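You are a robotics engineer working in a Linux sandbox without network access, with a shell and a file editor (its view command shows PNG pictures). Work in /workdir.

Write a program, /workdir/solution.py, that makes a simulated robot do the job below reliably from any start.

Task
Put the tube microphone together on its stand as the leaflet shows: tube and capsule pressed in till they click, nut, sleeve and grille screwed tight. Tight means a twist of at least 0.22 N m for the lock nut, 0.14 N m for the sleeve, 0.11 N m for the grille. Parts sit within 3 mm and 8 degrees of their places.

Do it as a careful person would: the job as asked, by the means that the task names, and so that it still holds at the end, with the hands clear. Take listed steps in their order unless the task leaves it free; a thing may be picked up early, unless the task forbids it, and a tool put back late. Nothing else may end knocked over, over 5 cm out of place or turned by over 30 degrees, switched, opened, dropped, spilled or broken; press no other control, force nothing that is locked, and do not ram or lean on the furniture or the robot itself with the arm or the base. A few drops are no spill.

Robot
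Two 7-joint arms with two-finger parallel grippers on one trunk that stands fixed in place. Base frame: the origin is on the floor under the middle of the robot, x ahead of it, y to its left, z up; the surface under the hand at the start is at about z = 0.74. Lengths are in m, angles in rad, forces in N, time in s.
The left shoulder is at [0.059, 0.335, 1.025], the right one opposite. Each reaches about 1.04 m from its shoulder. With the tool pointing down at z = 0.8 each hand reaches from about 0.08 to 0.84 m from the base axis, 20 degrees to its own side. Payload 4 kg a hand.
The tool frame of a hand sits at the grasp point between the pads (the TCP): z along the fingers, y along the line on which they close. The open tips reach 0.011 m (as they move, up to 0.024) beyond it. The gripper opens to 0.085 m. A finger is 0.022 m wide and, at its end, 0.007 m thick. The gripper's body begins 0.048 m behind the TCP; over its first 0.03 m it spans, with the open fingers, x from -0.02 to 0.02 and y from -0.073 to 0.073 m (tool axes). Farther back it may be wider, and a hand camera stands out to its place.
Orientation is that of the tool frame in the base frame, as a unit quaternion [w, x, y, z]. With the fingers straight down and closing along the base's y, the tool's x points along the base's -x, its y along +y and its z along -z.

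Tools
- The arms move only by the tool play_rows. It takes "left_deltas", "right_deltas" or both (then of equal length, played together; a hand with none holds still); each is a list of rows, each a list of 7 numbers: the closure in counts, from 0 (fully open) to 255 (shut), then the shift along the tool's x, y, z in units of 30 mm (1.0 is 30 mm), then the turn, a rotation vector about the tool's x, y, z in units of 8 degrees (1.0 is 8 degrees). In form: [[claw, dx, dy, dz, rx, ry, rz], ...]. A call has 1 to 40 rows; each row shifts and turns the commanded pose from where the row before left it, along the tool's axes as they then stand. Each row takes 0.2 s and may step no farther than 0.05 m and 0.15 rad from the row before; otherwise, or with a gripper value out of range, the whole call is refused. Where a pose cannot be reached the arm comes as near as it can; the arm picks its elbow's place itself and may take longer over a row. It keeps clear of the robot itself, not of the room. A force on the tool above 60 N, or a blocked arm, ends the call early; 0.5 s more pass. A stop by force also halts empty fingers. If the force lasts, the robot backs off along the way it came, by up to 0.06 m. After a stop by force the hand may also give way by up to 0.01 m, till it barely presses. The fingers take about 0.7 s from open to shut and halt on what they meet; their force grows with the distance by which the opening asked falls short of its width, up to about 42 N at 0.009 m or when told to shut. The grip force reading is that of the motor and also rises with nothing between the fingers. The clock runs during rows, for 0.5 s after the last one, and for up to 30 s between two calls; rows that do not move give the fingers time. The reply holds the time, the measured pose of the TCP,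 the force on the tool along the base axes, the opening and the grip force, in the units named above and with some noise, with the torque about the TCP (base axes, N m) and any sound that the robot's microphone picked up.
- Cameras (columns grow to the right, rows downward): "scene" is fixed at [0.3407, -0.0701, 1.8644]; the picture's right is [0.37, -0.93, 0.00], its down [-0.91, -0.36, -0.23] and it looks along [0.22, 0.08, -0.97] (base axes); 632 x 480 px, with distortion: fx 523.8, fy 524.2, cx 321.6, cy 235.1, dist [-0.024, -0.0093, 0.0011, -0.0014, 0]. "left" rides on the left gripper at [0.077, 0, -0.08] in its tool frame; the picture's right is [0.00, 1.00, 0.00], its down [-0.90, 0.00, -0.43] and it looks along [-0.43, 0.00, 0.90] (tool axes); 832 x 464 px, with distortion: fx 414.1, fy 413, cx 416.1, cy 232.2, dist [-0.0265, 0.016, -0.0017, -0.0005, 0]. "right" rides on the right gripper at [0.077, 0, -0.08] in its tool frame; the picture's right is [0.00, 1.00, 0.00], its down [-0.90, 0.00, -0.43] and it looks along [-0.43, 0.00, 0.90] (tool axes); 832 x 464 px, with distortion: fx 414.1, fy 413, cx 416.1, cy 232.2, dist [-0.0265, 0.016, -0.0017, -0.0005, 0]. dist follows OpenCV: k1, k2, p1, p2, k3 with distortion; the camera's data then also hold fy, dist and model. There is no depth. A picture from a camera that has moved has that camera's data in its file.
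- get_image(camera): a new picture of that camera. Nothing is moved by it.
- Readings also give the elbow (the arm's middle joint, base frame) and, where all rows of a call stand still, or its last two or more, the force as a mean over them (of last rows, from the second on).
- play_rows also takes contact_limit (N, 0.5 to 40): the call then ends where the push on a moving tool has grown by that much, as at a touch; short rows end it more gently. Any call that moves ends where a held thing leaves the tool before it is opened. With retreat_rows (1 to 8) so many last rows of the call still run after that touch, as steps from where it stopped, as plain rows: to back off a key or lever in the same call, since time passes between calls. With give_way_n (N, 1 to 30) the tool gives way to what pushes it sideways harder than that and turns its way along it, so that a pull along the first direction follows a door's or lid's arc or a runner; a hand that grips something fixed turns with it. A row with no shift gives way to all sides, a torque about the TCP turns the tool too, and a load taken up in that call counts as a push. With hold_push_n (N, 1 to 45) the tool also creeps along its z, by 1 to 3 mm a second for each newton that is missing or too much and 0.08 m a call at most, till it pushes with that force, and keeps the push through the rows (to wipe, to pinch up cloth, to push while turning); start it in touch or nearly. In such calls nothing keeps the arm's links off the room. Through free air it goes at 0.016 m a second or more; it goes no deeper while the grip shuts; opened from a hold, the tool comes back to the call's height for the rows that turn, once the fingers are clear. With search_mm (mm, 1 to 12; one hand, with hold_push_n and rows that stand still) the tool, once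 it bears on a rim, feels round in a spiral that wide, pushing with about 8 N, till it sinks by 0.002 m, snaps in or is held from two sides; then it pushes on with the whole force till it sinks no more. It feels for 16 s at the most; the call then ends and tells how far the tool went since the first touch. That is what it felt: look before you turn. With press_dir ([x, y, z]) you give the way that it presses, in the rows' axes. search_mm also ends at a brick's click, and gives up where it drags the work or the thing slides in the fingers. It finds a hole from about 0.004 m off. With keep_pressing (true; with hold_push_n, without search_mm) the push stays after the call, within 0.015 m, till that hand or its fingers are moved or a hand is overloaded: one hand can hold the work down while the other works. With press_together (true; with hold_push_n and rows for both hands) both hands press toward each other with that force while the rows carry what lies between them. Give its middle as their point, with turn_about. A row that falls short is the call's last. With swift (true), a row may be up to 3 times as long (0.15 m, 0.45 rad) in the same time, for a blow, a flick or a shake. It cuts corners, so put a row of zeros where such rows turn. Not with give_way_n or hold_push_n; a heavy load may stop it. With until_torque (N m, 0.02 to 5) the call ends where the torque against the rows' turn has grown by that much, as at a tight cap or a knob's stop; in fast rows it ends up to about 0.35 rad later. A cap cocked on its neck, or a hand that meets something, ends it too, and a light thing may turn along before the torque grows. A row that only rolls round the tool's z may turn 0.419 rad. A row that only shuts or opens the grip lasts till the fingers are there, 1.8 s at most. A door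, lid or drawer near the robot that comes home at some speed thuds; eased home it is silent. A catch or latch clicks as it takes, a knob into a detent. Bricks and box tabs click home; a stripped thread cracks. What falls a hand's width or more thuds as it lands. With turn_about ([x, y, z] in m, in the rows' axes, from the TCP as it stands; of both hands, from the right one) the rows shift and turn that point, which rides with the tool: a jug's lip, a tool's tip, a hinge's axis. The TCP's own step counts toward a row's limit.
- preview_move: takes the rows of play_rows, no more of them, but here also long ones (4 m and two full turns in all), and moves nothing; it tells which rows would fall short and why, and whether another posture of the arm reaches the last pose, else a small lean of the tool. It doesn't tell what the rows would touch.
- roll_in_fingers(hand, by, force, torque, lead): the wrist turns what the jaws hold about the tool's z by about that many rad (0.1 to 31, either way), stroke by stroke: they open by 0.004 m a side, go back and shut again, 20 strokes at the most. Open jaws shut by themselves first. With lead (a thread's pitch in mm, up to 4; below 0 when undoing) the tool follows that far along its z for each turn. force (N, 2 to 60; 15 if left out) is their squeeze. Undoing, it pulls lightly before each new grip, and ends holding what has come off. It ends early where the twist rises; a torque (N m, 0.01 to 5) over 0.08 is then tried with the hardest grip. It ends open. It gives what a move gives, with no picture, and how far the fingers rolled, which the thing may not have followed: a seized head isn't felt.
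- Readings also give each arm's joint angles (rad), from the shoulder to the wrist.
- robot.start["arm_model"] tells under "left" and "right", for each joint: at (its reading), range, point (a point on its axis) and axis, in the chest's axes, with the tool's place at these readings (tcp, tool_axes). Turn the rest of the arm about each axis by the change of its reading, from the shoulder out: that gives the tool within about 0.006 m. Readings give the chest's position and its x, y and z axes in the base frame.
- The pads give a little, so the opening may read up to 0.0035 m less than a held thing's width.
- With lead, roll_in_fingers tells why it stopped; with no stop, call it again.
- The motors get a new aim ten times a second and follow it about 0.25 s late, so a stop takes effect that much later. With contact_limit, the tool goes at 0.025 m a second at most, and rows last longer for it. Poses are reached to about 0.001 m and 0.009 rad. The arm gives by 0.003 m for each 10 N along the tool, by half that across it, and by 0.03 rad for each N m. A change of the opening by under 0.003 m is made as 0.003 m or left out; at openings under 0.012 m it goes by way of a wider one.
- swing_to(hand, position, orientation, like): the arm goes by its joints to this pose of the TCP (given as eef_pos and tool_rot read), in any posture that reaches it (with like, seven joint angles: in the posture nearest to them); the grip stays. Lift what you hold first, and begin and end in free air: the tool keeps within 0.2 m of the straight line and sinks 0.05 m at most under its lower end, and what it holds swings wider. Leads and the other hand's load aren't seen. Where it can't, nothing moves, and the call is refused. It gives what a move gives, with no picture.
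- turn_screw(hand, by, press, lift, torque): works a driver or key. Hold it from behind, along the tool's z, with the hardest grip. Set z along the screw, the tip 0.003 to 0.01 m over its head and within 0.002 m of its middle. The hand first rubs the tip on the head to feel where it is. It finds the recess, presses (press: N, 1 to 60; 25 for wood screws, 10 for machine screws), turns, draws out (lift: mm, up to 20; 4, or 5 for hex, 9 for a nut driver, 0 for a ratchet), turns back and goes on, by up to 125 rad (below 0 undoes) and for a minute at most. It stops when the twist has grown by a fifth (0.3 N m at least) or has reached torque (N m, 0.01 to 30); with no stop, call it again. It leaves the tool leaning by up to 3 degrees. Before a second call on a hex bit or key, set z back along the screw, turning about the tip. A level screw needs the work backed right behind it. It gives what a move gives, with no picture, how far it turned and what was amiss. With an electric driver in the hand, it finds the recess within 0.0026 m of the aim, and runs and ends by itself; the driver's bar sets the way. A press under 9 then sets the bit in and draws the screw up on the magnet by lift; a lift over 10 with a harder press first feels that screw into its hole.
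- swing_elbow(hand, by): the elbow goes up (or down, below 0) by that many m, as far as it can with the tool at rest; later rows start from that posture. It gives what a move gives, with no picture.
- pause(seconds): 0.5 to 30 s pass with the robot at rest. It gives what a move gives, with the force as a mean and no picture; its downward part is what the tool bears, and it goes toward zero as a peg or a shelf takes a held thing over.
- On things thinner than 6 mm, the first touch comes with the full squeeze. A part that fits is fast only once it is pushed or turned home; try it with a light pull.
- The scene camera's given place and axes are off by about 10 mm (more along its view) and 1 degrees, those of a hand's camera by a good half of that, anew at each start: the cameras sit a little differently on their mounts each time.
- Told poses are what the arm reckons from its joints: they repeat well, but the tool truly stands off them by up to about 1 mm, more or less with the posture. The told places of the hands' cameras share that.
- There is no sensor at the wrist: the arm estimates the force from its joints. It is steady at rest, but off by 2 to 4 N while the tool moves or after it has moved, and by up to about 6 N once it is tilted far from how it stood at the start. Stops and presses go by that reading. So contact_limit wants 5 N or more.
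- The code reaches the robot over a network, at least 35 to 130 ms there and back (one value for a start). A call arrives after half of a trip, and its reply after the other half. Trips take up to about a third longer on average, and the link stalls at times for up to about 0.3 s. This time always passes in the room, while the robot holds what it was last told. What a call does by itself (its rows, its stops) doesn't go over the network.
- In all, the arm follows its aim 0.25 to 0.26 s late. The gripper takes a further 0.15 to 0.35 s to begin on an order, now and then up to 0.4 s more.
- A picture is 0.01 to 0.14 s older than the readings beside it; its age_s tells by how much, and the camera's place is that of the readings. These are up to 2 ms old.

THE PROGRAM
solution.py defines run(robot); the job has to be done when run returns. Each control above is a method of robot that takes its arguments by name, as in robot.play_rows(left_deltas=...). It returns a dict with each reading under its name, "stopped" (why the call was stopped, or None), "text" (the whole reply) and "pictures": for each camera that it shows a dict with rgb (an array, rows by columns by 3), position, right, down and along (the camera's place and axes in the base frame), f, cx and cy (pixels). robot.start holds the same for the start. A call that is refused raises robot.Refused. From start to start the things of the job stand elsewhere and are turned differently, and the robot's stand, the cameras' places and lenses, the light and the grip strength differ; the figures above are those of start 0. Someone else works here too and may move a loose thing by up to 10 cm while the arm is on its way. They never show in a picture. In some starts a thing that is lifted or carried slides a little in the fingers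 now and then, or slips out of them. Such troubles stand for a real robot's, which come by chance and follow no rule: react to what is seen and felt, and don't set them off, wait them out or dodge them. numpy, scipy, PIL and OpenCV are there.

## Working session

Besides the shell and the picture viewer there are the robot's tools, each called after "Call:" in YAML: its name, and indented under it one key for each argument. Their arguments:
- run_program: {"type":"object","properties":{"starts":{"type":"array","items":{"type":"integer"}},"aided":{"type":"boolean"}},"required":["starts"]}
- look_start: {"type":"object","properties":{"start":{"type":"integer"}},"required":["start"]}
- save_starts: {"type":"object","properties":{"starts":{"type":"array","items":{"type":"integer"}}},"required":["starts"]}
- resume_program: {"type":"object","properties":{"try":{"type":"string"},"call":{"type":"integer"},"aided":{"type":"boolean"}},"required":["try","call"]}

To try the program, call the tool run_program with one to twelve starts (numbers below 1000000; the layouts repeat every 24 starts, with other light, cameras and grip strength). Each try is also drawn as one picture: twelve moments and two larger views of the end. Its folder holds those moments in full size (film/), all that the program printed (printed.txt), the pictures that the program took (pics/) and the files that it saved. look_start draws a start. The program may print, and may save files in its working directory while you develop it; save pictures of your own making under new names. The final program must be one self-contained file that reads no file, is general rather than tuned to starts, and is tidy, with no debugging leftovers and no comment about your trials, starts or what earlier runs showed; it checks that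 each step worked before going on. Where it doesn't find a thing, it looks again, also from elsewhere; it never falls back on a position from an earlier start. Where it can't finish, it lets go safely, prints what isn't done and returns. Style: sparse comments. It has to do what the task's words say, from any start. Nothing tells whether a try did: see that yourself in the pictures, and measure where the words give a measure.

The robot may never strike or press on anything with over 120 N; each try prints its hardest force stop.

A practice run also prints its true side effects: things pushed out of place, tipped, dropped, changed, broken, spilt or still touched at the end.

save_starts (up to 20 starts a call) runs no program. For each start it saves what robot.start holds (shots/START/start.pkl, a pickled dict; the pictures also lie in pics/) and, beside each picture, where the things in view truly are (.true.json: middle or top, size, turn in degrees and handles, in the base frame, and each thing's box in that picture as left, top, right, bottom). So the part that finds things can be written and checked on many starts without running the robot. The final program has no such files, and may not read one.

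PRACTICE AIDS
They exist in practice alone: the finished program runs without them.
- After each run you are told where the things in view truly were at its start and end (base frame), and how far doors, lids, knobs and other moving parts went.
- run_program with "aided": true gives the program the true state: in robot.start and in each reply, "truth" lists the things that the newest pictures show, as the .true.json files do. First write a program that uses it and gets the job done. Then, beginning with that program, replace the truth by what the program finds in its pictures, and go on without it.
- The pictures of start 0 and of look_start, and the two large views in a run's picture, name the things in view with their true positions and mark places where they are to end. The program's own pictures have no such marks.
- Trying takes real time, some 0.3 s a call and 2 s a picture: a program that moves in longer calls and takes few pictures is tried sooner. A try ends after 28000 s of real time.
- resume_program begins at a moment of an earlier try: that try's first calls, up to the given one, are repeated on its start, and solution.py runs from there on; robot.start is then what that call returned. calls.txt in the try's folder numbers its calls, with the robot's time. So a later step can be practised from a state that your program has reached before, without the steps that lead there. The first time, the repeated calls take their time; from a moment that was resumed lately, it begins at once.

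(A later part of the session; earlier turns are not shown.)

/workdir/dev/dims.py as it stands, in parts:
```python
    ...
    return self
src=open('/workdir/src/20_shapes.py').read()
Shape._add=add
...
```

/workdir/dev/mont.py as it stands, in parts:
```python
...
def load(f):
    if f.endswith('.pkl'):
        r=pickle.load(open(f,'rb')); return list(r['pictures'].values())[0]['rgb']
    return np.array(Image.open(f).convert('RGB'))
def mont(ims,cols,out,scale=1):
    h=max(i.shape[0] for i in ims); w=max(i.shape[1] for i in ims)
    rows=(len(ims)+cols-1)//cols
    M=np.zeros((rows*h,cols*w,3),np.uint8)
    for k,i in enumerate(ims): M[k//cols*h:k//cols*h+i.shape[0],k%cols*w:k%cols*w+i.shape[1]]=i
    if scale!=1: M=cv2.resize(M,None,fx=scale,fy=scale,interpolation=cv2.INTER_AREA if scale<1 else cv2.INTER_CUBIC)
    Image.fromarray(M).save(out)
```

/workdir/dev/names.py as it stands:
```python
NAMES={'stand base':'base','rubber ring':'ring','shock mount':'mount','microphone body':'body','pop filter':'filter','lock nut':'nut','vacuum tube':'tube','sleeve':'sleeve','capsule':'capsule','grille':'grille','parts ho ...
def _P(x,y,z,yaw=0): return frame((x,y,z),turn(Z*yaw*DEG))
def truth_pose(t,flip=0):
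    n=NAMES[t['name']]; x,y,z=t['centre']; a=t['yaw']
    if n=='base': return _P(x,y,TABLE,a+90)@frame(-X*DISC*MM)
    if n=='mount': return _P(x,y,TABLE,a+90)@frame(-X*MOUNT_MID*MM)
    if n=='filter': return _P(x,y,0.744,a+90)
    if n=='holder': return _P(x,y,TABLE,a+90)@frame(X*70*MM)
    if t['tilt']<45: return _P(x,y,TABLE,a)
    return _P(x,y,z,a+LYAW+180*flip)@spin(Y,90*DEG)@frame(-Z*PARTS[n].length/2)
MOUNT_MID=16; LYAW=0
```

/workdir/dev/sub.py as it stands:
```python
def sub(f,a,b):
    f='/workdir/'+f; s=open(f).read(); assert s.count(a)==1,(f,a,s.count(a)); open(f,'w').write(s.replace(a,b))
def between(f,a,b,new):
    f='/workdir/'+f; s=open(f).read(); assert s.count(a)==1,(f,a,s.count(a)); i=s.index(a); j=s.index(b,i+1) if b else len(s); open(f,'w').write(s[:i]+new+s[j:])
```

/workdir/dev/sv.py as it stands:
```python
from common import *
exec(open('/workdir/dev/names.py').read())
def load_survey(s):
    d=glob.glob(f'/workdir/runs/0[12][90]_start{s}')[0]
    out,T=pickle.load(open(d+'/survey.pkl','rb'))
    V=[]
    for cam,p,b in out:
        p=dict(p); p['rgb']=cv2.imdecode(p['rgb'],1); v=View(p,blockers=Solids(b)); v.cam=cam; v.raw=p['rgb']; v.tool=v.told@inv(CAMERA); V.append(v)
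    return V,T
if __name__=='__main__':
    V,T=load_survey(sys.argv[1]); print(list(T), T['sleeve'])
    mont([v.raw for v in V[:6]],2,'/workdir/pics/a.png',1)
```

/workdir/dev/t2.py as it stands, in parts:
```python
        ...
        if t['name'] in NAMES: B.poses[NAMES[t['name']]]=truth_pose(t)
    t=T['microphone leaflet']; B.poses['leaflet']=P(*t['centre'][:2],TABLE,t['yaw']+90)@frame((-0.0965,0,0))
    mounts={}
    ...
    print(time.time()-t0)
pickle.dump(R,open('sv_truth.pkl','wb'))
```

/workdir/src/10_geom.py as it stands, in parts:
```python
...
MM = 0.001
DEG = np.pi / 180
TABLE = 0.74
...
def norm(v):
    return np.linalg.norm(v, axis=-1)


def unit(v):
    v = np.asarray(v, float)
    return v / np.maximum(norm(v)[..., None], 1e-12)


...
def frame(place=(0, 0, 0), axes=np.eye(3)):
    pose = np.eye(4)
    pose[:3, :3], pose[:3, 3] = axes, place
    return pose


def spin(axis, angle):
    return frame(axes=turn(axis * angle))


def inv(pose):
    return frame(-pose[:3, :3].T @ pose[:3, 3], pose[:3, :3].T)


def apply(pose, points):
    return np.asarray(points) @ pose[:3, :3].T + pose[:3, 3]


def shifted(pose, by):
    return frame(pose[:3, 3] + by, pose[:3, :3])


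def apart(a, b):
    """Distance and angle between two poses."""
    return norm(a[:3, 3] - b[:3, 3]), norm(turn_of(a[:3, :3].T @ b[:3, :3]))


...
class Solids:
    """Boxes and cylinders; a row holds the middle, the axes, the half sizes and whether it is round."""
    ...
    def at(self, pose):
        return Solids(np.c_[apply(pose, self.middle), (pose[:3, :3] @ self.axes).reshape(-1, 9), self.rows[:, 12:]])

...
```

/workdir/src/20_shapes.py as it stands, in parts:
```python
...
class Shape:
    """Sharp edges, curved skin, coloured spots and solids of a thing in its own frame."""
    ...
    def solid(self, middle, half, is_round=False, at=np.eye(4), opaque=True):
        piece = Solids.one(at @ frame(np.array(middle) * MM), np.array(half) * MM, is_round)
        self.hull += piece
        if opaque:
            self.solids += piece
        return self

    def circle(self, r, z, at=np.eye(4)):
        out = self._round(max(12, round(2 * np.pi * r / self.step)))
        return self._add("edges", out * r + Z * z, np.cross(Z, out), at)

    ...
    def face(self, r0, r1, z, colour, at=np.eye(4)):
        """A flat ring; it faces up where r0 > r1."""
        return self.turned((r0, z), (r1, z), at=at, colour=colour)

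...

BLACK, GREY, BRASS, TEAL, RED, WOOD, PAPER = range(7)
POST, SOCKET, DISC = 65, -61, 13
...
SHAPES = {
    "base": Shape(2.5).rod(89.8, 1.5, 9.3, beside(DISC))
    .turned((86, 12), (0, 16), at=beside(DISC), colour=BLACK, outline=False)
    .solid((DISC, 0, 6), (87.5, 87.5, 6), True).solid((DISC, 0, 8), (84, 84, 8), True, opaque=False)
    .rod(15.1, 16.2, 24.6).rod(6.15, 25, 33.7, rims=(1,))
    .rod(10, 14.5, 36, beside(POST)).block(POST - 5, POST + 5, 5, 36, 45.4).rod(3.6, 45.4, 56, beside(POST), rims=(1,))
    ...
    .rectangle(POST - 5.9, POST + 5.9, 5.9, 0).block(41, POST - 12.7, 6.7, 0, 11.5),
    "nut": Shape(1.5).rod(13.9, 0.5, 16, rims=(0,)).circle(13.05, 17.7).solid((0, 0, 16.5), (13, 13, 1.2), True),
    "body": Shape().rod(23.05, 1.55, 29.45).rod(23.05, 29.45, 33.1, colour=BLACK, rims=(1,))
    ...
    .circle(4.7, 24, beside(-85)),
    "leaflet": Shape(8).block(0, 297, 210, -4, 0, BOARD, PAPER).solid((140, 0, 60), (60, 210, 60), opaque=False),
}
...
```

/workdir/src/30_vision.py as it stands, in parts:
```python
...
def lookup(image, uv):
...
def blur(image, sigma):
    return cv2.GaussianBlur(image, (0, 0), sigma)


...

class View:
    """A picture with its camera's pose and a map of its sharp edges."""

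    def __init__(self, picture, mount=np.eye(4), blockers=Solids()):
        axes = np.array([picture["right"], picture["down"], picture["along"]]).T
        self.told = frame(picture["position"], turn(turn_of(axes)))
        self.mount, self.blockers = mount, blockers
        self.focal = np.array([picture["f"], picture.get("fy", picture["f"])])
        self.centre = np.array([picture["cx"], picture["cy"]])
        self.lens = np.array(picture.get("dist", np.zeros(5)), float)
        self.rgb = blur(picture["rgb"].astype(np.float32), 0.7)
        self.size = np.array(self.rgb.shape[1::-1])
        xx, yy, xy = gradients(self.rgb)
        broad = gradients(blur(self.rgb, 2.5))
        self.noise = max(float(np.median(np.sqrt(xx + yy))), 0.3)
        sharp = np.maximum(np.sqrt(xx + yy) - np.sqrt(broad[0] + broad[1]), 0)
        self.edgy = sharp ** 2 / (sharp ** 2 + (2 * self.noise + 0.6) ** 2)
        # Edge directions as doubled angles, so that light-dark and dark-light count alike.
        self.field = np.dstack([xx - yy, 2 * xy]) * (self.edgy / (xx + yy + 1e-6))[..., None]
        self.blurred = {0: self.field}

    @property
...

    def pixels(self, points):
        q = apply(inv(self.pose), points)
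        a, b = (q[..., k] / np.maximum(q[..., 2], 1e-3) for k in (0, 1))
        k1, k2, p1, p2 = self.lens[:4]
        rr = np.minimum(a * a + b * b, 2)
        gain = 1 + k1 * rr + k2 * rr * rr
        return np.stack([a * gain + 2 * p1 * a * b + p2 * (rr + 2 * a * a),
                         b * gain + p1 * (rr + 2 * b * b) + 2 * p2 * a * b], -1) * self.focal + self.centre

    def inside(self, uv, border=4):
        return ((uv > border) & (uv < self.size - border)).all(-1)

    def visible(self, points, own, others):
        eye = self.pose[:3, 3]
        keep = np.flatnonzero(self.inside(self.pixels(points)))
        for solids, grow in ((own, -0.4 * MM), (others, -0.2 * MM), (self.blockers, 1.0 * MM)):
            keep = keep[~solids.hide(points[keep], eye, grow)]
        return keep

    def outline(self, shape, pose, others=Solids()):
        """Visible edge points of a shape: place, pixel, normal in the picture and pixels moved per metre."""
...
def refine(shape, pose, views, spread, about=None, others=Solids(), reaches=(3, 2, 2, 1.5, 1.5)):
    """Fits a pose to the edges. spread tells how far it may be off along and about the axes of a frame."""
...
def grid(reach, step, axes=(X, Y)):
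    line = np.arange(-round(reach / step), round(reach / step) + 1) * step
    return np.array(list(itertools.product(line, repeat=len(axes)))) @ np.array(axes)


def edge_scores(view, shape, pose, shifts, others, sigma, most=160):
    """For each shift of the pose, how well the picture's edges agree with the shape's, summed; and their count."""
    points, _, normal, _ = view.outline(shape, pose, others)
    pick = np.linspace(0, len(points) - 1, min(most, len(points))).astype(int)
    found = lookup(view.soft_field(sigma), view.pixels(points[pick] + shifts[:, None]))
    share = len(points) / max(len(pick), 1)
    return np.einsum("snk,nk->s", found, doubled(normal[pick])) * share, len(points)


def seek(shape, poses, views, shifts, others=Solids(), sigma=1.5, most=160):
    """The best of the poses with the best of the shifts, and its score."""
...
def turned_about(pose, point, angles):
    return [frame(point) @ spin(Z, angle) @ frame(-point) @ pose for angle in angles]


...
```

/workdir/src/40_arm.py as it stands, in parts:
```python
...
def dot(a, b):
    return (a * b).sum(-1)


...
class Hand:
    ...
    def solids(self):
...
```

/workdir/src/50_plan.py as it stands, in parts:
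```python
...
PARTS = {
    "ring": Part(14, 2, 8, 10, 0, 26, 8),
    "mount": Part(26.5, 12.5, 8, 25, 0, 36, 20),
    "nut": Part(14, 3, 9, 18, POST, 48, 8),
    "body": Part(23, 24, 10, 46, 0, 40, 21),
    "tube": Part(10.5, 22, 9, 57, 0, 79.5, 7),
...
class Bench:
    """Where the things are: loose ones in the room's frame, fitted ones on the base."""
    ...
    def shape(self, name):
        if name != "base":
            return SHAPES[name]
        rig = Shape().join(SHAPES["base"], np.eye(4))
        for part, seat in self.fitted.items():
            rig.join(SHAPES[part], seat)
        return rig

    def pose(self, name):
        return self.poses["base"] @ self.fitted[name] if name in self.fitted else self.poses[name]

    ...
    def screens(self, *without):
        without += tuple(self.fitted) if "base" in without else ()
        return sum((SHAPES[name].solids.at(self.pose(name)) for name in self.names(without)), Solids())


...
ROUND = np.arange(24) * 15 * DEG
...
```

```bash
cd /workdir/dev && cat > t3.py <<'E'
from sv import *
R=pickle.load(open('sv_truth.pkl','rb'))
D={}
G=grid(0.5,0.02)+[0.6,0.1,TABLE]; G=G[(abs(G[:,0]-0.6)<0.3)&(abs(G[:,1]-0.1)<0.42)]
for s in range(100,124):
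    V,T=load_survey(s); V=V[:6]; mounts,poses=R[s]; B=Bench(); B.poses=poses
    for v in V:
        v.mount=mounts[v.cam]
        k=v.visible(G,Solids(),B.screens()); c=lookup(v.rgb,v.pixels(G[k])); tab=np.median(c,0)
        f=lambda c: np.log((c+4)/(tab+4))
        D.setdefault('table',[]).append(f(c))
        for n,p in poses.items():
            sp=SHAPES[n].spots
            if n=='nut': sp=Shape(1.5).face(12,0,17.7,1).spots
            if not len(sp): continue
            pts=apply(p,sp[:,:3]); nr=sp[:,3:6]@p[:3,:3].T
            k=v.visible(pts,SHAPES[n].solids.at(p),B.screens(n)); k=k[dot(unit(v.pose[:3,3]-pts[k]),nr[k])>0.3]
            for cl in np.unique(sp[k,6]):
                kk=k[sp[k,6]==cl]; D.setdefault(f'{n}{int(cl)}',[]).append(f(lookup(v.rgb,v.pixels(pts[kk]))))
ims=[]
for n,L in D.items():
    L=np.vstack(L); F=np.c_[L.mean(1),L[:,0]-L[:,1],L[:,1]-L[:,2]]
    print(f'{n:10s}',len(F),*[np.percentile(F[:,j],[2,10,50,90,98]).round(2) for j in range(3)])
    H=np.histogram2d(F[:,2],F[:,1],100,[[-1,2],[-1.5,1.5]])[0]; H2=np.histogram2d(F[:,2],F[:,0],100,[[-1,2],[-3,1]])[0]
    im=np.hstack([H,H2])[::-1]; im=(255*(im/im.max())**0.35).astype(np.uint8); im=cv2.resize(np.dstack([im]*3),None,fx=2,fy=2); im[133,:,0]=120; im[:,100,0]=120; im[:,350,0]=120; im[:,0]=255; cv2.putText(im,n,(3,15),0,0.6,(0,255,0),1); ims.append(im)
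mont(ims,4,'/workdir/pics/a.png')
E
python3 t3.py
```

```text
table      69624 [-0.49 -0.17  0.    0.08  0.14] [-0.02 -0.01 -0.    0.01  0.02] [-0.02 -0.01 -0.    0.01  0.02]
base0      86343 [-1.25 -1.14 -0.94 -0.69 -0.57] [-0.08 -0.07 -0.05 -0.04 -0.02] [-0.17 -0.15 -0.14 -0.12 -0.08]
ring4      5908 [-1.66 -1.46 -0.66 -0.47 -0.27] [0.12 0.32 0.75 0.9  1.  ] [0.   0.04 0.11 0.3  0.41]
mount0     30098 [-2.85 -2.28 -1.27 -0.62 -0.28] [-0.09 -0.06 -0.02  0.03  0.07] [-0.2  -0.15 -0.06  0.03  0.1 ]
body0      758 [-1.47 -1.22 -0.82 -0.5  -0.35] [-0.01  0.01  0.03  0.06  0.09] [0.01 0.03 0.07 0.14 0.21]
body2      5490 [-1.6  -1.47 -1.05 -0.09  0.64] [-0.1   0.05  0.18  0.22  0.25] [-0.12  0.15  0.73  0.98  1.09]
nut1       4059 [-0.77 -0.65 -0.2   0.57  0.72] [-0.14 -0.07 -0.03 -0.01 -0.  ] [-0.21 -0.11 -0.08 -0.04 -0.01]
grille1    11214 [-1.29 -1.14 -0.91 -0.62 -0.43] [-0.05 -0.03 -0.01  0.02  0.04] [-0.1  -0.07 -0.02  0.03  0.06]
leaflet6   11894 [-1.35 -0.68  0.13  0.24  0.28] [-0.09 -0.04 -0.03 -0.02 -0.  ] [-0.13 -0.1  -0.08 -0.07 -0.05]
sleeve2    3172 [-1.58 -1.33 -0.77 -0.54 -0.35] [-0.27 -0.03  0.19  0.24  0.28] [-0.06  0.13  0.65  0.93  1.12]
sleeve3    20110 [-1.2  -1.01 -0.62 -0.4  -0.2 ] [-0.57 -0.55 -0.47 -0.25 -0.13] [-0.19 -0.18 -0.16 -0.06 -0.01]
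filter0    1586 [-1.9  -1.81 -1.67 -0.94 -0.12] [-0.01  0.02  0.09  0.19  0.25] [-0.02  0.01  0.09  0.23  0.34]
tube1      7597 [-1.23 -1.07 -0.74 -0.25 -0.1 ] [-0.11 -0.1  -0.06 -0.02  0.01] [-0.16 -0.14 -0.08 -0.01  0.01]
holder5    17546 [-0.81 -0.47 -0.23 -0.08 -0.01] [0.15 0.16 0.19 0.24 0.26] [0.13 0.16 0.21 0.27 0.31]
capsule2   8860 [-1.42 -1.24 -0.84 -0.25  0.4 ] [-0.02  0.08  0.18  0.23  0.27] [0.02 0.23 0.58 0.9  1.1 ]
```

View /workdir/pics/a.png

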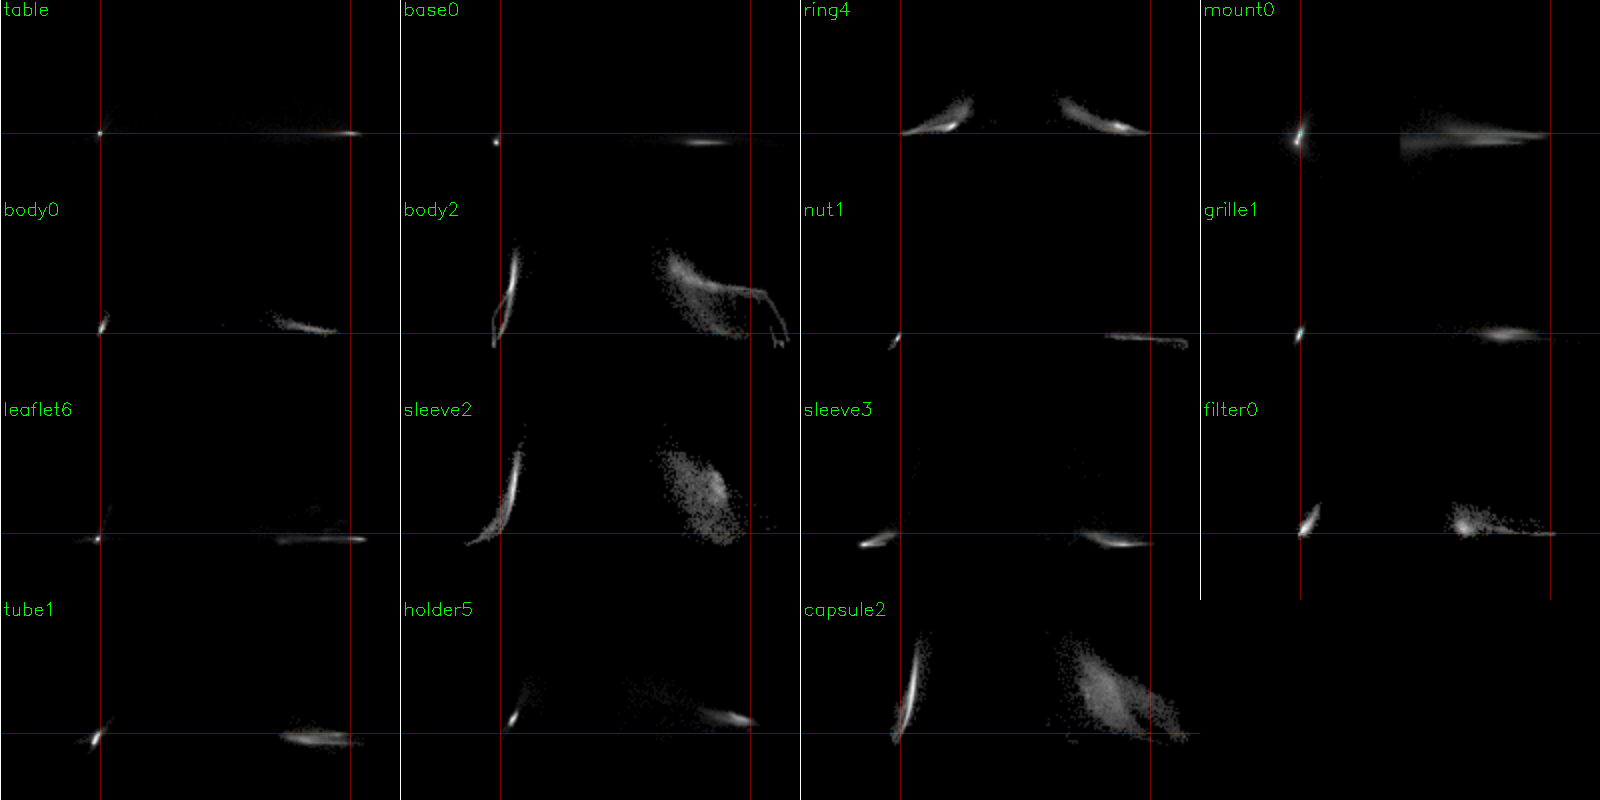

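```bash
cd /workdir/dev && cat > t3.py <<'E'
from sv import *
R=pickle.load(open('sv_truth.pkl','rb'))
G=grid(0.5,0.02)+[0.6,0.1,TABLE]; G=G[(abs(G[:,0]-0.6)<0.3)&(abs(G[:,1]-0.1)<0.42)]
for s in range(100,124,4):
    V,T=load_survey(s); V=V[:6]; mounts,poses=R[s]; B=Bench(); B.poses=poses; row=[]
    for v in V:
        v.mount=mounts[v.cam]
        k=v.visible(G,Solids(),Solids()); c=np.log(lookup(v.rgb,v.pixels(G[k]))+4); F=np.c_[c.mean(1),c[:,0]-c[:,1],c[:,1]-c[:,2]]
        row.append(np.median(F,0).round(2))
    print(s,*row, T['microphone leaflet']['centre'],T['microphone leaflet']['yaw'])
# table bounds
V,T=load_survey(110); mounts,poses=R[110]
xs=np.arange(0.1,1.25,0.002); ys=np.arange(0.8,-0.7,-0.002); P3=np.stack(np.broadcast_arrays(xs[None,:],ys[:,None],TABLE),-1)
ims=[]
for s in (110,105):
  V,T=load_survey(s); v=V[6]
  im=lookup(v.rgb,v.pixels(P3)).clip(0,255).astype(np.uint8)
  for x in np.arange(0.2,1.25,0.1): im[:,int((x-0.1)/0.002)]=(0,255,0); cv2.putText(im,f'{x:.1f}',(int((x-0.1)/0.002),12),0,0.4,(0,255,0))
  for y in np.arange(0.7,-0.7,-0.1): im[int((0.8-y)/0.002)]=(0,255,0); cv2.putText(im,f'{y:.1f}',(0,int((0.8-y)/0.002)),0,0.4,(0,255,0))
  ims.append(im)
mont(ims,2,'/workdir/pics/a.png')
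for s in range(100,124):
    d=glob.glob(f'/workdir/runs/0[12][90]_start{s}')[0]; T=pickle.load(open(d+'/survey.pkl','rb'))[1]; print(T['microphone leaflet']['centre'],T['microphone leaflet']['yaw'],end='; ')
E
python3 t3.py
```

```text
100 [4.89 0.14 0.24] [4.6  0.15 0.24] [4.63 0.15 0.24] [4.96 0.15 0.23] [4.87 0.15 0.23] [4.73 0.15 0.23] [0.902, 0.166, 0.873] -88.0
104 [4.85 0.06 0.15] [4.76 0.06 0.15] [4.76 0.06 0.16] [4.88 0.06 0.13] [4.82 0.06 0.14] [4.78 0.07 0.14] [0.911, 0.148, 0.873] -95.0
108 [4.82 0.11 0.22] [4.65 0.1  0.22] [4.68 0.11 0.22] [4.78 0.1  0.23] [4.79 0.1  0.23] [4.61 0.1  0.23] [0.931, 0.084, 0.873] -90.0
112 [4.95 0.1  0.22] [4.81 0.1  0.22] [4.77 0.1  0.22] [4.82 0.06 0.19] [4.87 0.06 0.19] [4.84 0.06 0.19] [0.884, 0.095, 0.873] -90.0
116 [4.94 0.07 0.18] [4.84 0.08 0.18] [5.   0.08 0.19] [4.9  0.11 0.22] [4.96 0.11 0.22] [4.81 0.11 0.22] [0.934, 0.195, 0.873] -90.0
120 [4.61 0.08 0.19] [4.51 0.09 0.19] [4.45 0.09 0.19] [4.71 0.13 0.25] [4.73 0.13 0.25] [4.58 0.13 0.24] [0.934, 0.095, 0.873] -90.0
[0.902, 0.166, 0.873] -88.0; [0.934, 0.145, 0.873] -90.0; [0.934, 0.095, 0.873] -90.0; [0.934, 0.095, 0.873] -90.0; [0.911, 0.148, 0.873] -95.0; [0.901, 0.102, 0.873] -90.0; [0.884, 0.095, 0.873] -90.0; [0.884, 0.095, 0.873] -90.0; [0.931, 0.084, 0.873] -90.0; [0.934, 0.095, 0.873] -90.0; [0.927, 0.097, 0.873] -90.0; [0.871, 0.2, 0.873] -90.0; [0.884, 0.095, 0.873] -90.0; [0.934, 0.095, 0.873] -90.0; [0.884, 0.095, 0.873] -90.0; [0.884, 0.145, 0.873] -90.0; [0.934, 0.195, 0.873] -90.0; [0.926, 0.086, 0.873] -89.0; [0.927, 0.116, 0.873] -91.0; [0.884, 0.095, 0.873] -90.0; [0.934, 0.095, 0.873] -90.0; [0.928, 0.05, 0.873] -91.0; [0.884, 0.145, 0.873] -90.0; [0.934, 0.145, 0.873] -90.0; 
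```

View /workdir/pics/a.png

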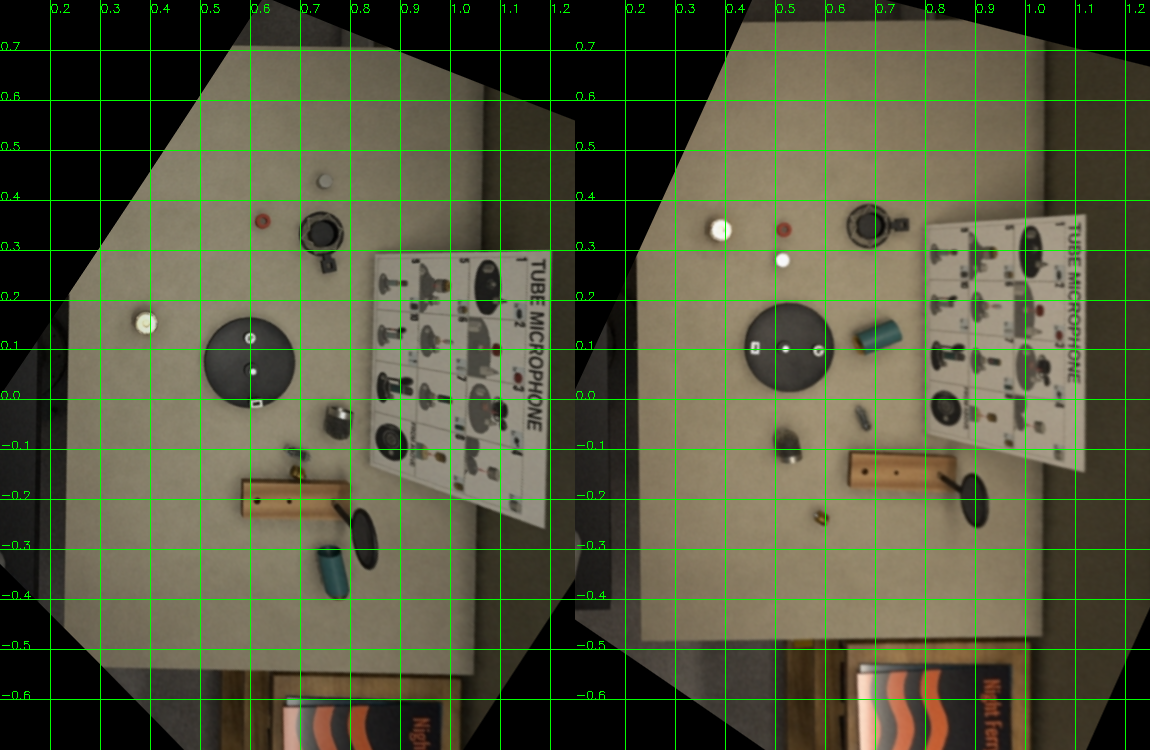

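```bash
cd /workdir && python3 - <<'E'
import sys; sys.path.insert(0,'dev')
from sub import *
sub('src/20_shapes.py','BLACK, GREY, BRASS, TEAL, RED, WOOD, PAPER = range(7)','BLACK, GREY, BRASS, TEAL, RED, WOOD, PALE, BARE = range(8)')
sub('src/20_shapes.py','BOARD, PAPER)','BOARD, PALE)')
sub('src/20_shapes.py','.circle(13.05, 17.7).solid((0, 0, 16.5), (13, 13, 1.2), True),','.circle(13.05, 17.7).face(12, 0, 17.7, PALE)\n    .solid((0, 0, 16.5), (13, 13, 1.2), True),')
sub('src/30_vision.py','''class View:
    """A picture with its camera's pose and a map of its sharp edges."""
''','''def ramp(value, low, high):
    return np.clip((value - low) / (high - low), 0, 1)


def paints(rgb, table):
    """How much each pixel looks like each of the colours, going by its ratio to the table's."""
    ratio = np.log((rgb + 4) / (table + 4))
    light, red, yellow = ratio.mean(2), ratio[..., 0] - ratio[..., 1], ratio[..., 1] - ratio[..., 2]
    plain = ramp(np.abs(red), 0.2, 0.12) * ramp(yellow, 0.3, 0.15)
    cool, glare = ramp(red + 2 * yellow, -0.06, -0.13), ramp(light, 0.3, 0.45)
    maps = {
        BLACK: plain * ramp(light, -0.45, -0.7),
        GREY: plain * np.maximum(ramp(light, -0.35, -0.6), cool) * ramp(light, -1.7, -1.3),
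        BRASS: np.maximum(ramp(yellow, 0.25, 0.45) * ramp(red, 0.45, 0.3), glare * 0.7),
        TEAL: ramp(red, -0.15, -0.28),
        RED: ramp(red, 0.3, 0.45),
        WOOD: ramp(np.abs(red - 0.21), 0.12, 0.07) * ramp(np.abs(yellow - 0.22), 0.16, 0.1) * ramp(light, -1, -0.7),
        PALE: np.maximum(plain * cool * ramp(light, -0.9, -0.6), glare),
        BARE: ramp(np.hypot(red, yellow), 0.08, 0.04) * ramp(light, -0.9, -0.6) * (1 - glare),
    }
    return [(255 * maps[colour]).astype(np.uint8) for colour in sorted(maps)]


class View:
    """A picture with its camera's pose and maps of its sharp edges and its colours."""
''')
sub('src/30_vision.py','''        self.blurred = {0: self.field}
''','''        self.blurred, self.paints = {0: self.field}, None
''')
sub('src/30_vision.py','''    def pixels(self, points):''','''    def table_colour(self):
        points = table_points(0.02, TABLE)
        return np.median(lookup(self.rgb, self.pixels(points[self.visible(points, Solids(), Solids())])), 0)

    def looks_like(self, colour, points):
        self.paints = self.paints or paints(self.rgb, self.table)
        return lookup(self.paints[colour], self.pixels(points)) / np.float32(255)

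    def pixels(self, points):''')
open('src/35_find.py','w').write('''

# ---------------------------------------------------------------- finding things on the table

def table_points(step, height):
    x, y = np.meshgrid(np.arange(0.27, 1.0, step), np.arange(-0.47, 0.68, step), indexing="ij")
    return np.stack([x, y, np.full_like(x, height)], -1).reshape(-1, 3)


def blobs(colours, radius, height, views, screens, count=4):
    """The places on the table where the views agree best on a patch of the colours."""
    step = float(np.clip(radius / 3, 0.004, 0.012))
    points = table_points(step, TABLE + height)
    found = [np.max([view.looks_like(colour, points) for colour in colours], 0) for view in views]
    live = np.flatnonzero(np.max(found, 0) > 0.3)
    total, seen = np.zeros(len(points)), np.full(len(points), 0.3)
    for view, values in zip(views, found):
        keep = live[view.visible(points[live], Solids(), screens, 3 * MM)]
        total[keep] += values[keep]
        seen[keep] += 1
    evidence = blur(((total / seen) ** 2).reshape(len(np.unique(points[:, 0])), -1), 0.6 * radius / step).ravel()
    places = []
    while len(places) < count and evidence.max() > 0.02:
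        places.append(points[evidence.argmax()])
        evidence[norm(points - places[-1]) < 1.5 * radius + 0.01] = 0
    return places


def colour_scores(view, shape, pose, shifts, others, most=120):
    """For each shift of the pose, how many of the shape's visible spots have their colour; and their count."""
    spots = shape.spots[dot(unit(apply(inv(pose), view.pose[:3, 3]) - shape.spots[:, :3]), shape.spots[:, 3:6]) > 0.25]
    share = max(len(spots) / most, 1)
    spots = spots[np.arange(0, len(spots), share).astype(int)]
    points = apply(pose, spots[:, :3])
    keep = view.visible(points, shape.solids.at(pose), others)
    total = np.zeros(len(shifts))
    for colour in np.unique(spots[keep, 6]):
        total += view.looks_like(int(colour), points[keep][spots[keep, 6] == colour] + shifts[:, None]).sum(1)
    return total * share, len(keep) * share


def colour_match(shape, pose, views, others, shifts=np.zeros((1, 3))):
    sums, counts = zip(*(colour_scores(view, shape, pose, shifts, others) for view in views))
    return (sum(sums) + 1) / (sum(counts) + 4)
''')
sub('src/30_vision.py','''    def visible(self, points, own, others):
        eye = self.pose[:3, 3]
        keep = np.flatnonzero(self.inside(self.pixels(points)))
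        for solids, grow in ((own, -0.4 * MM), (others, -0.2 * MM), (self.blockers, 1.0 * MM)):''','''    def visible(self, points, own, others, margin=-0.2 * MM):
        eye = self.pose[:3, 3]
        keep = np.flatnonzero(self.inside(self.pixels(points)))
        for solids, grow in ((own, -0.4 * MM), (self.blockers, 1.0 * MM), (others, margin)):''')
E
cat > dev/t4.py <<'E'
from sv import *
R=pickle.load(open('sv_truth.pkl','rb'))
s=int(sys.argv[1]); V,T=load_survey(s); V=V[:6]; mounts,poses=R[s]
ims=[]
PAL=np.array([(40,40,40),(128,128,255),(255,200,0),(0,200,200),(255,0,0),(160,90,30),(255,255,255),(0,90,0)],float)
for v in V:
    v.mount=mounts[v.cam]; v.table=v.table_colour()
    P_=np.array(paints(v.rgb,v.table))/255.
    P_[GREY]*=1-P_[BLACK]*0.7; P_[GREY]*=1-P_[PALE]
    im=np.einsum('chw,ck->hwk',P_,PAL)/np.maximum(P_.sum(0),1)[...,None]+(1-np.minimum(P_.sum(0),1))[...,None]*np.array([255,0,255])
    ims.append(im.clip(0,255).astype(np.uint8))
mont(ims,2,'/workdir/pics/a.png')
E
cd dev; python3 t4.py 109
```

```text
(no output)
```

View /workdir/pics/a.png

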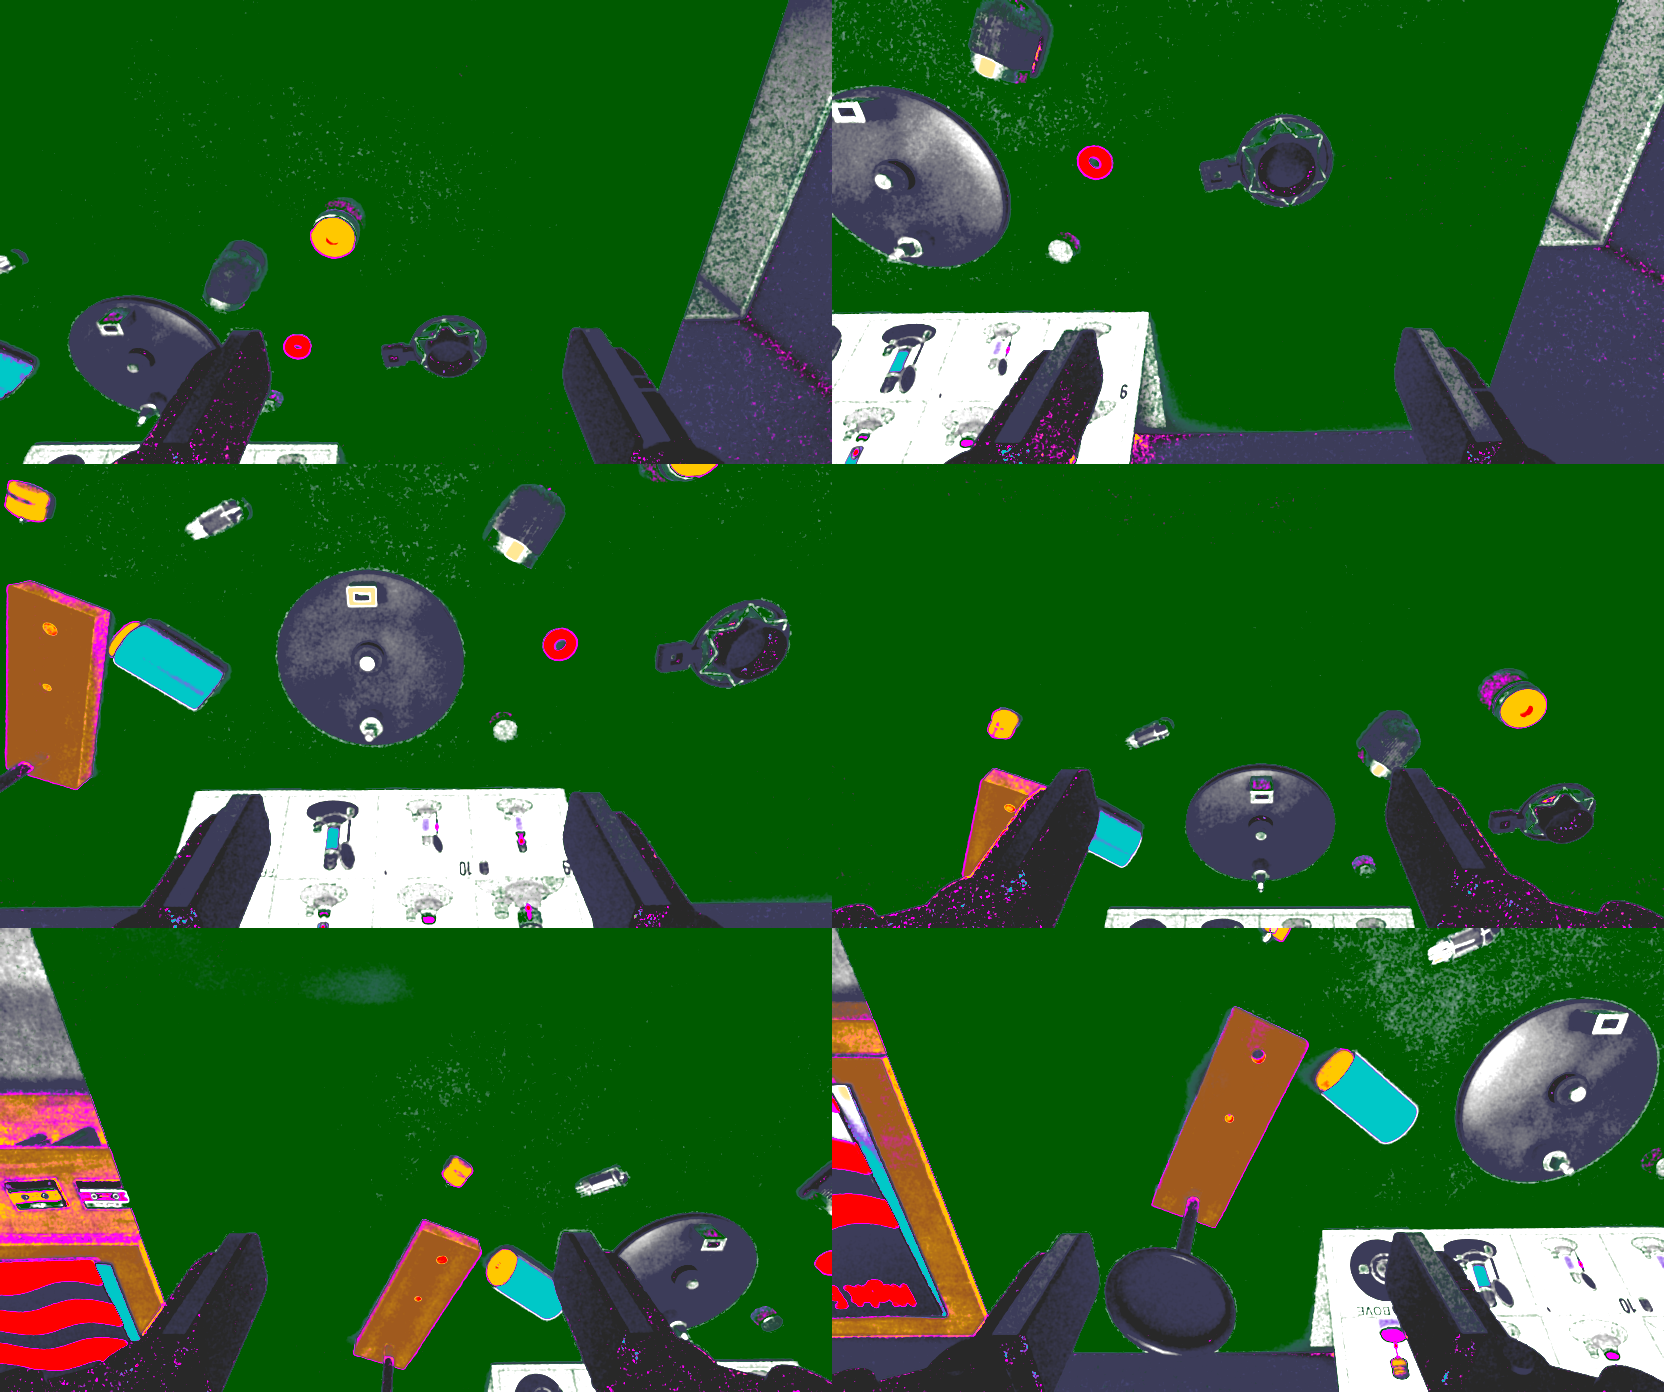

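```bash
cd /workdir && cat >> src/35_find.py <<'E'


def extent(shape):
    """The middle of a shape and how far it reaches from there."""
    points = np.vstack([shape.edges, shape.skin])[:, :3]
    middle = (points.min(0) + points.max(0)) / 2
    return middle, norm(points - middle).max()


def yaws(pose, point, reach, step):
    return turned_about(pose, point, grid(reach, step, [[1.0]])[:, 0]) if reach else [pose]


def settle(shape, pose, views, others, swing, reach=5 * MM, tilt=1e-4, rise=5e-4):
    """Fits a thing that rests near a pose. Gives the pose and how well edges and colours agree with it."""
    middle, size = extent(shape)
    poses = yaws(pose, apply(pose, middle), swing, min(4 * MM / size, 7 * DEG))
    pose = seek(shape, poses, views, grid(reach, max(reach / 5, MM)), others, sigma=max(reach / (3 * MM), 1.5))[0]
    spread = (0.004, 0.004, rise, tilt, tilt, 0.08 if swing else 1e-4)
    pose, support = refine(shape, pose, views, spread, frame(apply(pose, middle)), others)
    return pose, support, colour_match(shape, pose, views, others)[0]


def hunt(shape, rests, views, others, colours, patch):
    """Looks all over the table for a thing in one of its rest poses; rests pairs each with whether its turn counts."""
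    middle, size = extent(shape)
    height = np.mean([apply(rest, shape.spots[:, :3])[:, 2] for rest, _ in rests])
    found = [(None, 0, 0)]
    for place in blobs(colours, patch, min(height, 0.03), views, others):
        near = [view for view in views if view.inside(view.pixels(place), -40)]
        for rest, turns in rests:
            centred = shifted(rest, np.r_[place[:2] - apply(rest, middle)[:2], TABLE])
            tried = []
            for pose in turned_about(centred, place, ROUND if turns else [0]):
                for reach in (0.6 * size, 0.15 * size):
                    shifts = grid(reach, reach / 4)
                    match = colour_match(shape, pose, near, others, shifts)
                    pose = shifted(pose, shifts[(match - 0.2 * norm(shifts)).argmax()])
                tried.append((match.max(), pose))
            best = max(match for match, _ in tried)
            if best < max(0.3, 0.7 * max(row[2] for row in found)):
                continue
            shifts, scored = grid(0.08 * size + 3 * MM, 0.016 * size + 0.6 * MM), []
            for match, pose in tried:
                if match > 0.8 * best:
                    poses = yaws(pose, apply(pose, middle), 5 * DEG if turns and size > 0.05 else 0, 5 * DEG)
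                    pose, score = seek(shape, poses, near, shifts, others, sigma=2.5)
                    scored.append((score * match, pose))
            scored.sort(key=lambda row: -row[0])
            found += [settle(shape, pose, near, others, 7 * DEG * turns) for _, pose in scored[:3]]
    return max(found, key=lambda row: row[1] * row[2])
E
cat > dev/t5.py <<'E'
from sv import *
R=pickle.load(open('sv_truth.pkl','rb'))
def rests(n):
    if n in ('base','holder','leaflet','mount'): return [(np.eye(4),True)]
    p=PARTS[n]
    if n in ('ring','nut','body'): return [(np.eye(4),False)]
    return [(frame(Z*p.radius)@spin(Y,90*DEG),True)]
LOOK={'base':([BLACK],.06),'holder':([WOOD],.035),'leaflet':([PALE],.06),'sleeve':([TEAL],.023),'ring':([RED],.012),'mount':([BLACK],.03),'body':([BRASS],.018),'grille':([GREY],.022),'capsule':([BRASS],.012),'tube':([GREY],.012),'nut':([PALE],.012)}
for s in map(int,sys.argv[1:]):
    V,T=load_survey(s); V=V[:6]; mounts,poses=R[s]; B=Bench(); line=f'{s}'
    for v in V: v.mount=mounts[v.cam]; v.table=v.table_colour()
    for n,(c,patch) in LOOK.items():
        t0=time.time()
        p,sup,col=hunt(SHAPES[n],rests(n),V,B.screens(),c,patch)
        if p is None: line+=f' | {n} NONE'; continue
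        B.poses[n]=p; m=extent(SHAPES[n])[0]
        if n=='holder': B.poses['filter']=shifted(p,Z*0.004)
        d=norm(apply(p,m)-apply(poses[n],m))/MM; ax=2 if n in('sleeve','grille','capsule','tube','ring','nut','body') else 0; a=np.degrees(np.arccos(np.clip(p[:3,ax]@poses[n][:3,ax],-1,1)))
        line+=f' | {n[:4]} {sup:.2f} {col:.2f} {time.time()-t0:.0f}s'+(f' **{d:.0f}mm {a:.0f}d' if d>4 or a>6 else '')
    print(line,flush=True)
E
cd dev; export OMP_NUM_THREADS=1; python3 t5.py 100 102 104 & python3 t5.py 110 109 103; wait
```

```text
Traceback (most recent call last):
  File "/workdir/dev/t5.py", line 14, in <module>
    p,sup,col=hunt(SHAPES[n],rests(n),V,B.screens(),c,patch)
              ~~~~^^^^^^^^^^^^^^^^^^^^^^^^^^^^^^^^^^^^^^^^^^
  File "/workdir/src/35_find.py", line 81, in hunt
    match = colour_match(shape, pose, near, others, shifts)
  File "/workdir/src/35_find.py", line 43, in colour_match
    sums, counts = zip(*(colour_scores(view, shape, pose, shifts, others) for view in views))
                   ~~~^^^^^^^^^^^^^^^^^^^^^^^^^^^^^^^^^^^^^^^^^^^^^^^^^^^^^^^^^^^^^^^^^^^^^^^
  File "/workdir/src/35_find.py", line 43, in <genexpr>
    sums, counts = zip(*(colour_scores(view, shape, pose, shifts, others) for view in views))
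                         ~~~~~~~~~~~~~^^^^^^^^^^^^^^^^^^^^^^^^^^^^^^^^^^^
  File "/workdir/src/35_find.py", line 33, in colour_scores
    spots = spots[np.arange(0, len(spots), share).astype(int)]
            ~~~~~^^^^^^^^^^^^^^^^^^^^^^^^^^^^^^^^^^^^^^^^^^^^^
IndexError: index 322 is out of bounds for axis 0 with size 322
Traceback (most recent call last):
  File "/workdir/dev/t5.py", line 14, in <module>
    p,sup,col=hunt(SHAPES[n],rests(n),V,B.screens(),c,patch)
              ~~~~^^^^^^^^^^^^^^^^^^^^^^^^^^^^^^^^^^^^^^^^^^
  File "/workdir/src/35_find.py", line 81, in hunt
    match = colour_match(shape, pose, near, others, shifts)
  File "/workdir/src/35_find.py", line 43, in colour_match
    sums, counts = zip(*(colour_scores(view, shape, pose, shifts, others) for view in views))
                   ~~~^^^^^^^^^^^^^^^^^^^^^^^^^^^^^^^^^^^^^^^^^^^^^^^^^^^^^^^^^^^^^^^^^^^^^^^
  File "/workdir/src/35_find.py", line 43, in <genexpr>
    sums, counts = zip(*(colour_scores(view, shape, pose, shifts, others) for view in views))
                         ~~~~~~~~~~~~~^^^^^^^^^^^^^^^^^^^^^^^^^^^^^^^^^^^
  File "/workdir/src/35_find.py", line 33, in colour_scores
    spots = spots[np.arange(0, len(spots), share).astype(int)]
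            ~~~~~^^^^^^^^^^^^^^^^^^^^^^^^^^^^^^^^^^^^^^^^^^^^^
IndexError: index 145 is out of bounds for axis 0 with size 145
```

```bash
cd /workdir && python3 - <<'E'
import sys; sys.path.insert(0,'dev')
from sub import *
sub('src/35_find.py','''    share = max(len(spots) / most, 1)
    spots = spots[np.arange(0, len(spots), share).astype(int)]
''','''    pick, share = sample(len(spots), most)
    spots = spots[pick]
''')
sub('src/30_vision.py','''    pick = np.linspace(0, len(points) - 1, min(most, len(points))).astype(int)
''','''    pick, share = sample(len(points), most)
''')
sub('src/30_vision.py','''    share = len(points) / max(len(pick), 1)
''','')
sub('src/30_vision.py','''def edge_scores(''','''def sample(count, most):
    """At most so many evenly spread indices, and how many each stands for."""
    return np.linspace(0, count - 1, min(most, count)).astype(int), max(count / most, 1)


def edge_scores(''')
E
cd dev; export OMP_NUM_THREADS=1; python3 t5.py 100 102 104 & python3 t5.py 110 109 103; wait
```

```text
100 | base 0.53 0.93 6s | hold 0.48 0.96 3s | leaf 0.48 0.85 3s | slee 0.30 0.87 4s | ring 0.40 0.87 0s | moun 0.32 0.84 7s | body 0.31 0.89 0s | gril 0.08 0.95 5s **266mm 119d | caps 0.14 0.67 2s **5mm 77d | tube 0.18 0.91 5s | nut 0.35 0.98 1s
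110 | base 0.35 0.92 7s | hold 0.42 0.94 3s | leaf 0.45 0.89 2s **22mm 0d | slee 0.35 0.86 2s | ring 0.41 0.85 0s | moun 0.38 0.92 8s | body 0.38 0.84 0s | gril 0.07 0.97 6s **226mm 127d | caps 0.25 0.83 2s | tube 0.17 0.98 6s **149mm 115d | nut 0.16 0.96 1s **332mm 0d
102 | base 0.44 0.97 12s | hold 0.66 0.96 3s | leaf 0.52 0.94 3s **5mm 0d | slee 0.50 0.87 2s | ring 0.64 0.89 0s | moun 0.41 0.89 8s | body 0.37 0.86 0s | gril 0.05 0.96 6s **153mm 94d | caps 0.31 0.74 3s | tube 0.23 0.89 6s | nut 0.21 0.96 1s **369mm 0d
109 | base 0.36 0.96 14s | hold 0.50 0.96 4s | leaf 0.46 0.88 3s **12mm 0d | slee 0.46 0.92 3s | ring 0.50 0.84 0s | moun 0.29 0.89 9s | body 0.31 0.84 0s | gril 0.07 0.97 7s **179mm 114d | caps 0.29 0.74 1s | tube 0.20 0.94 5s **414mm 75d | nut 0.15 0.97 1s **154mm 0d
104 | base 0.47 0.94 7s | hold 0.50 0.95 4s | leaf 0.38 0.85 3s **28mm 0d | slee 0.36 0.88 5s | ring 0.64 0.88 0s | moun 0.45 0.92 10s | body 0.33 0.84 0s | gril 0.04 0.99 4s **377mm 122d | caps 0.29 0.78 4s | tube 0.26 0.88 6s | nut 0.22 0.97 1s **312mm 0d
103 | base 0.46 0.94 9s | hold 0.51 0.96 4s | leaf 0.39 0.86 3s **44mm 0d | slee 0.46 0.91 3s | ring 0.68 0.89 0s | moun 0.37 0.93 7s | body 0.38 0.83 0s | gril 0.12 0.99 6s **204mm 12d | caps 0.29 0.76 3s | tube 0.16 0.99 7s **188mm 75d | nut 0.22 0.94 1s **368mm 0d
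```

```bash
cd /workdir/dev && cat > t6.py <<'E'
from sv import *
R=pickle.load(open('sv_truth.pkl','rb'))
s=int(sys.argv[1]); V,T=load_survey(s); V=V[:6]; mounts,poses=R[s]; B=Bench()
for v in V: v.mount=mounts[v.cam]; v.table=v.table_colour()
B.poses={n:p for n,p in poses.items() if n not in ('grille','tube','nut','capsule')}
print(np.round(blobs([GREY],.022,.03,V,B.screens(),6),3), [ (n,poses[n][:2,3].round(3)) for n in ('grille','tube','nut')])
B.poses=poses
for n in poses:
    p,sup,col=settle(SHAPES[n],poses[n],V,B.screens(n),7*DEG); print(n,round(sup,2),round(col,2),(apart(p,poses[n])[0]/MM).round(1),end='; ')
ims=[]
for v in V:
    im=v.raw.copy()
    for n,p in poses.items():
        for u in v.outline(SHAPES[n],p,B.screens(n))[1]: im[int(u[1]+.5),int(u[0]+.5)]=(0,255,0)
    ims.append(im)
mont(ims,2,'/workdir/pics/a.png')
E
python3 t6.py 103
```

```text
[[0.578 0.087 0.77 ]
 [0.666 0.08  0.77 ]
 [0.585 0.043 0.77 ]
 [0.659 0.036 0.77 ]
 [0.776 0.058 0.77 ]
 [0.637 0.117 0.77 ]] [('grille', array([0.798, 0.046])), ('tube', array([ 0.683, -0.098])), ('nut', array([ 0.483, -0.003]))]
base 0.46 0.94 0.9; ring 0.68 0.87 1.1; mount 0.37 0.93 1.7; body 0.36 0.82 1.0; filter 0.54 0.74 0.8; nut 0.35 0.97 0.4; tube 0.12 0.96 2.3; sleeve 0.46 0.91 0.6; capsule 0.29 0.76 0.3; grille 0.42 0.96 0.4; holder 0.52 0.98 0.6; leaflet 0.4 0.93 3.7; 
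```

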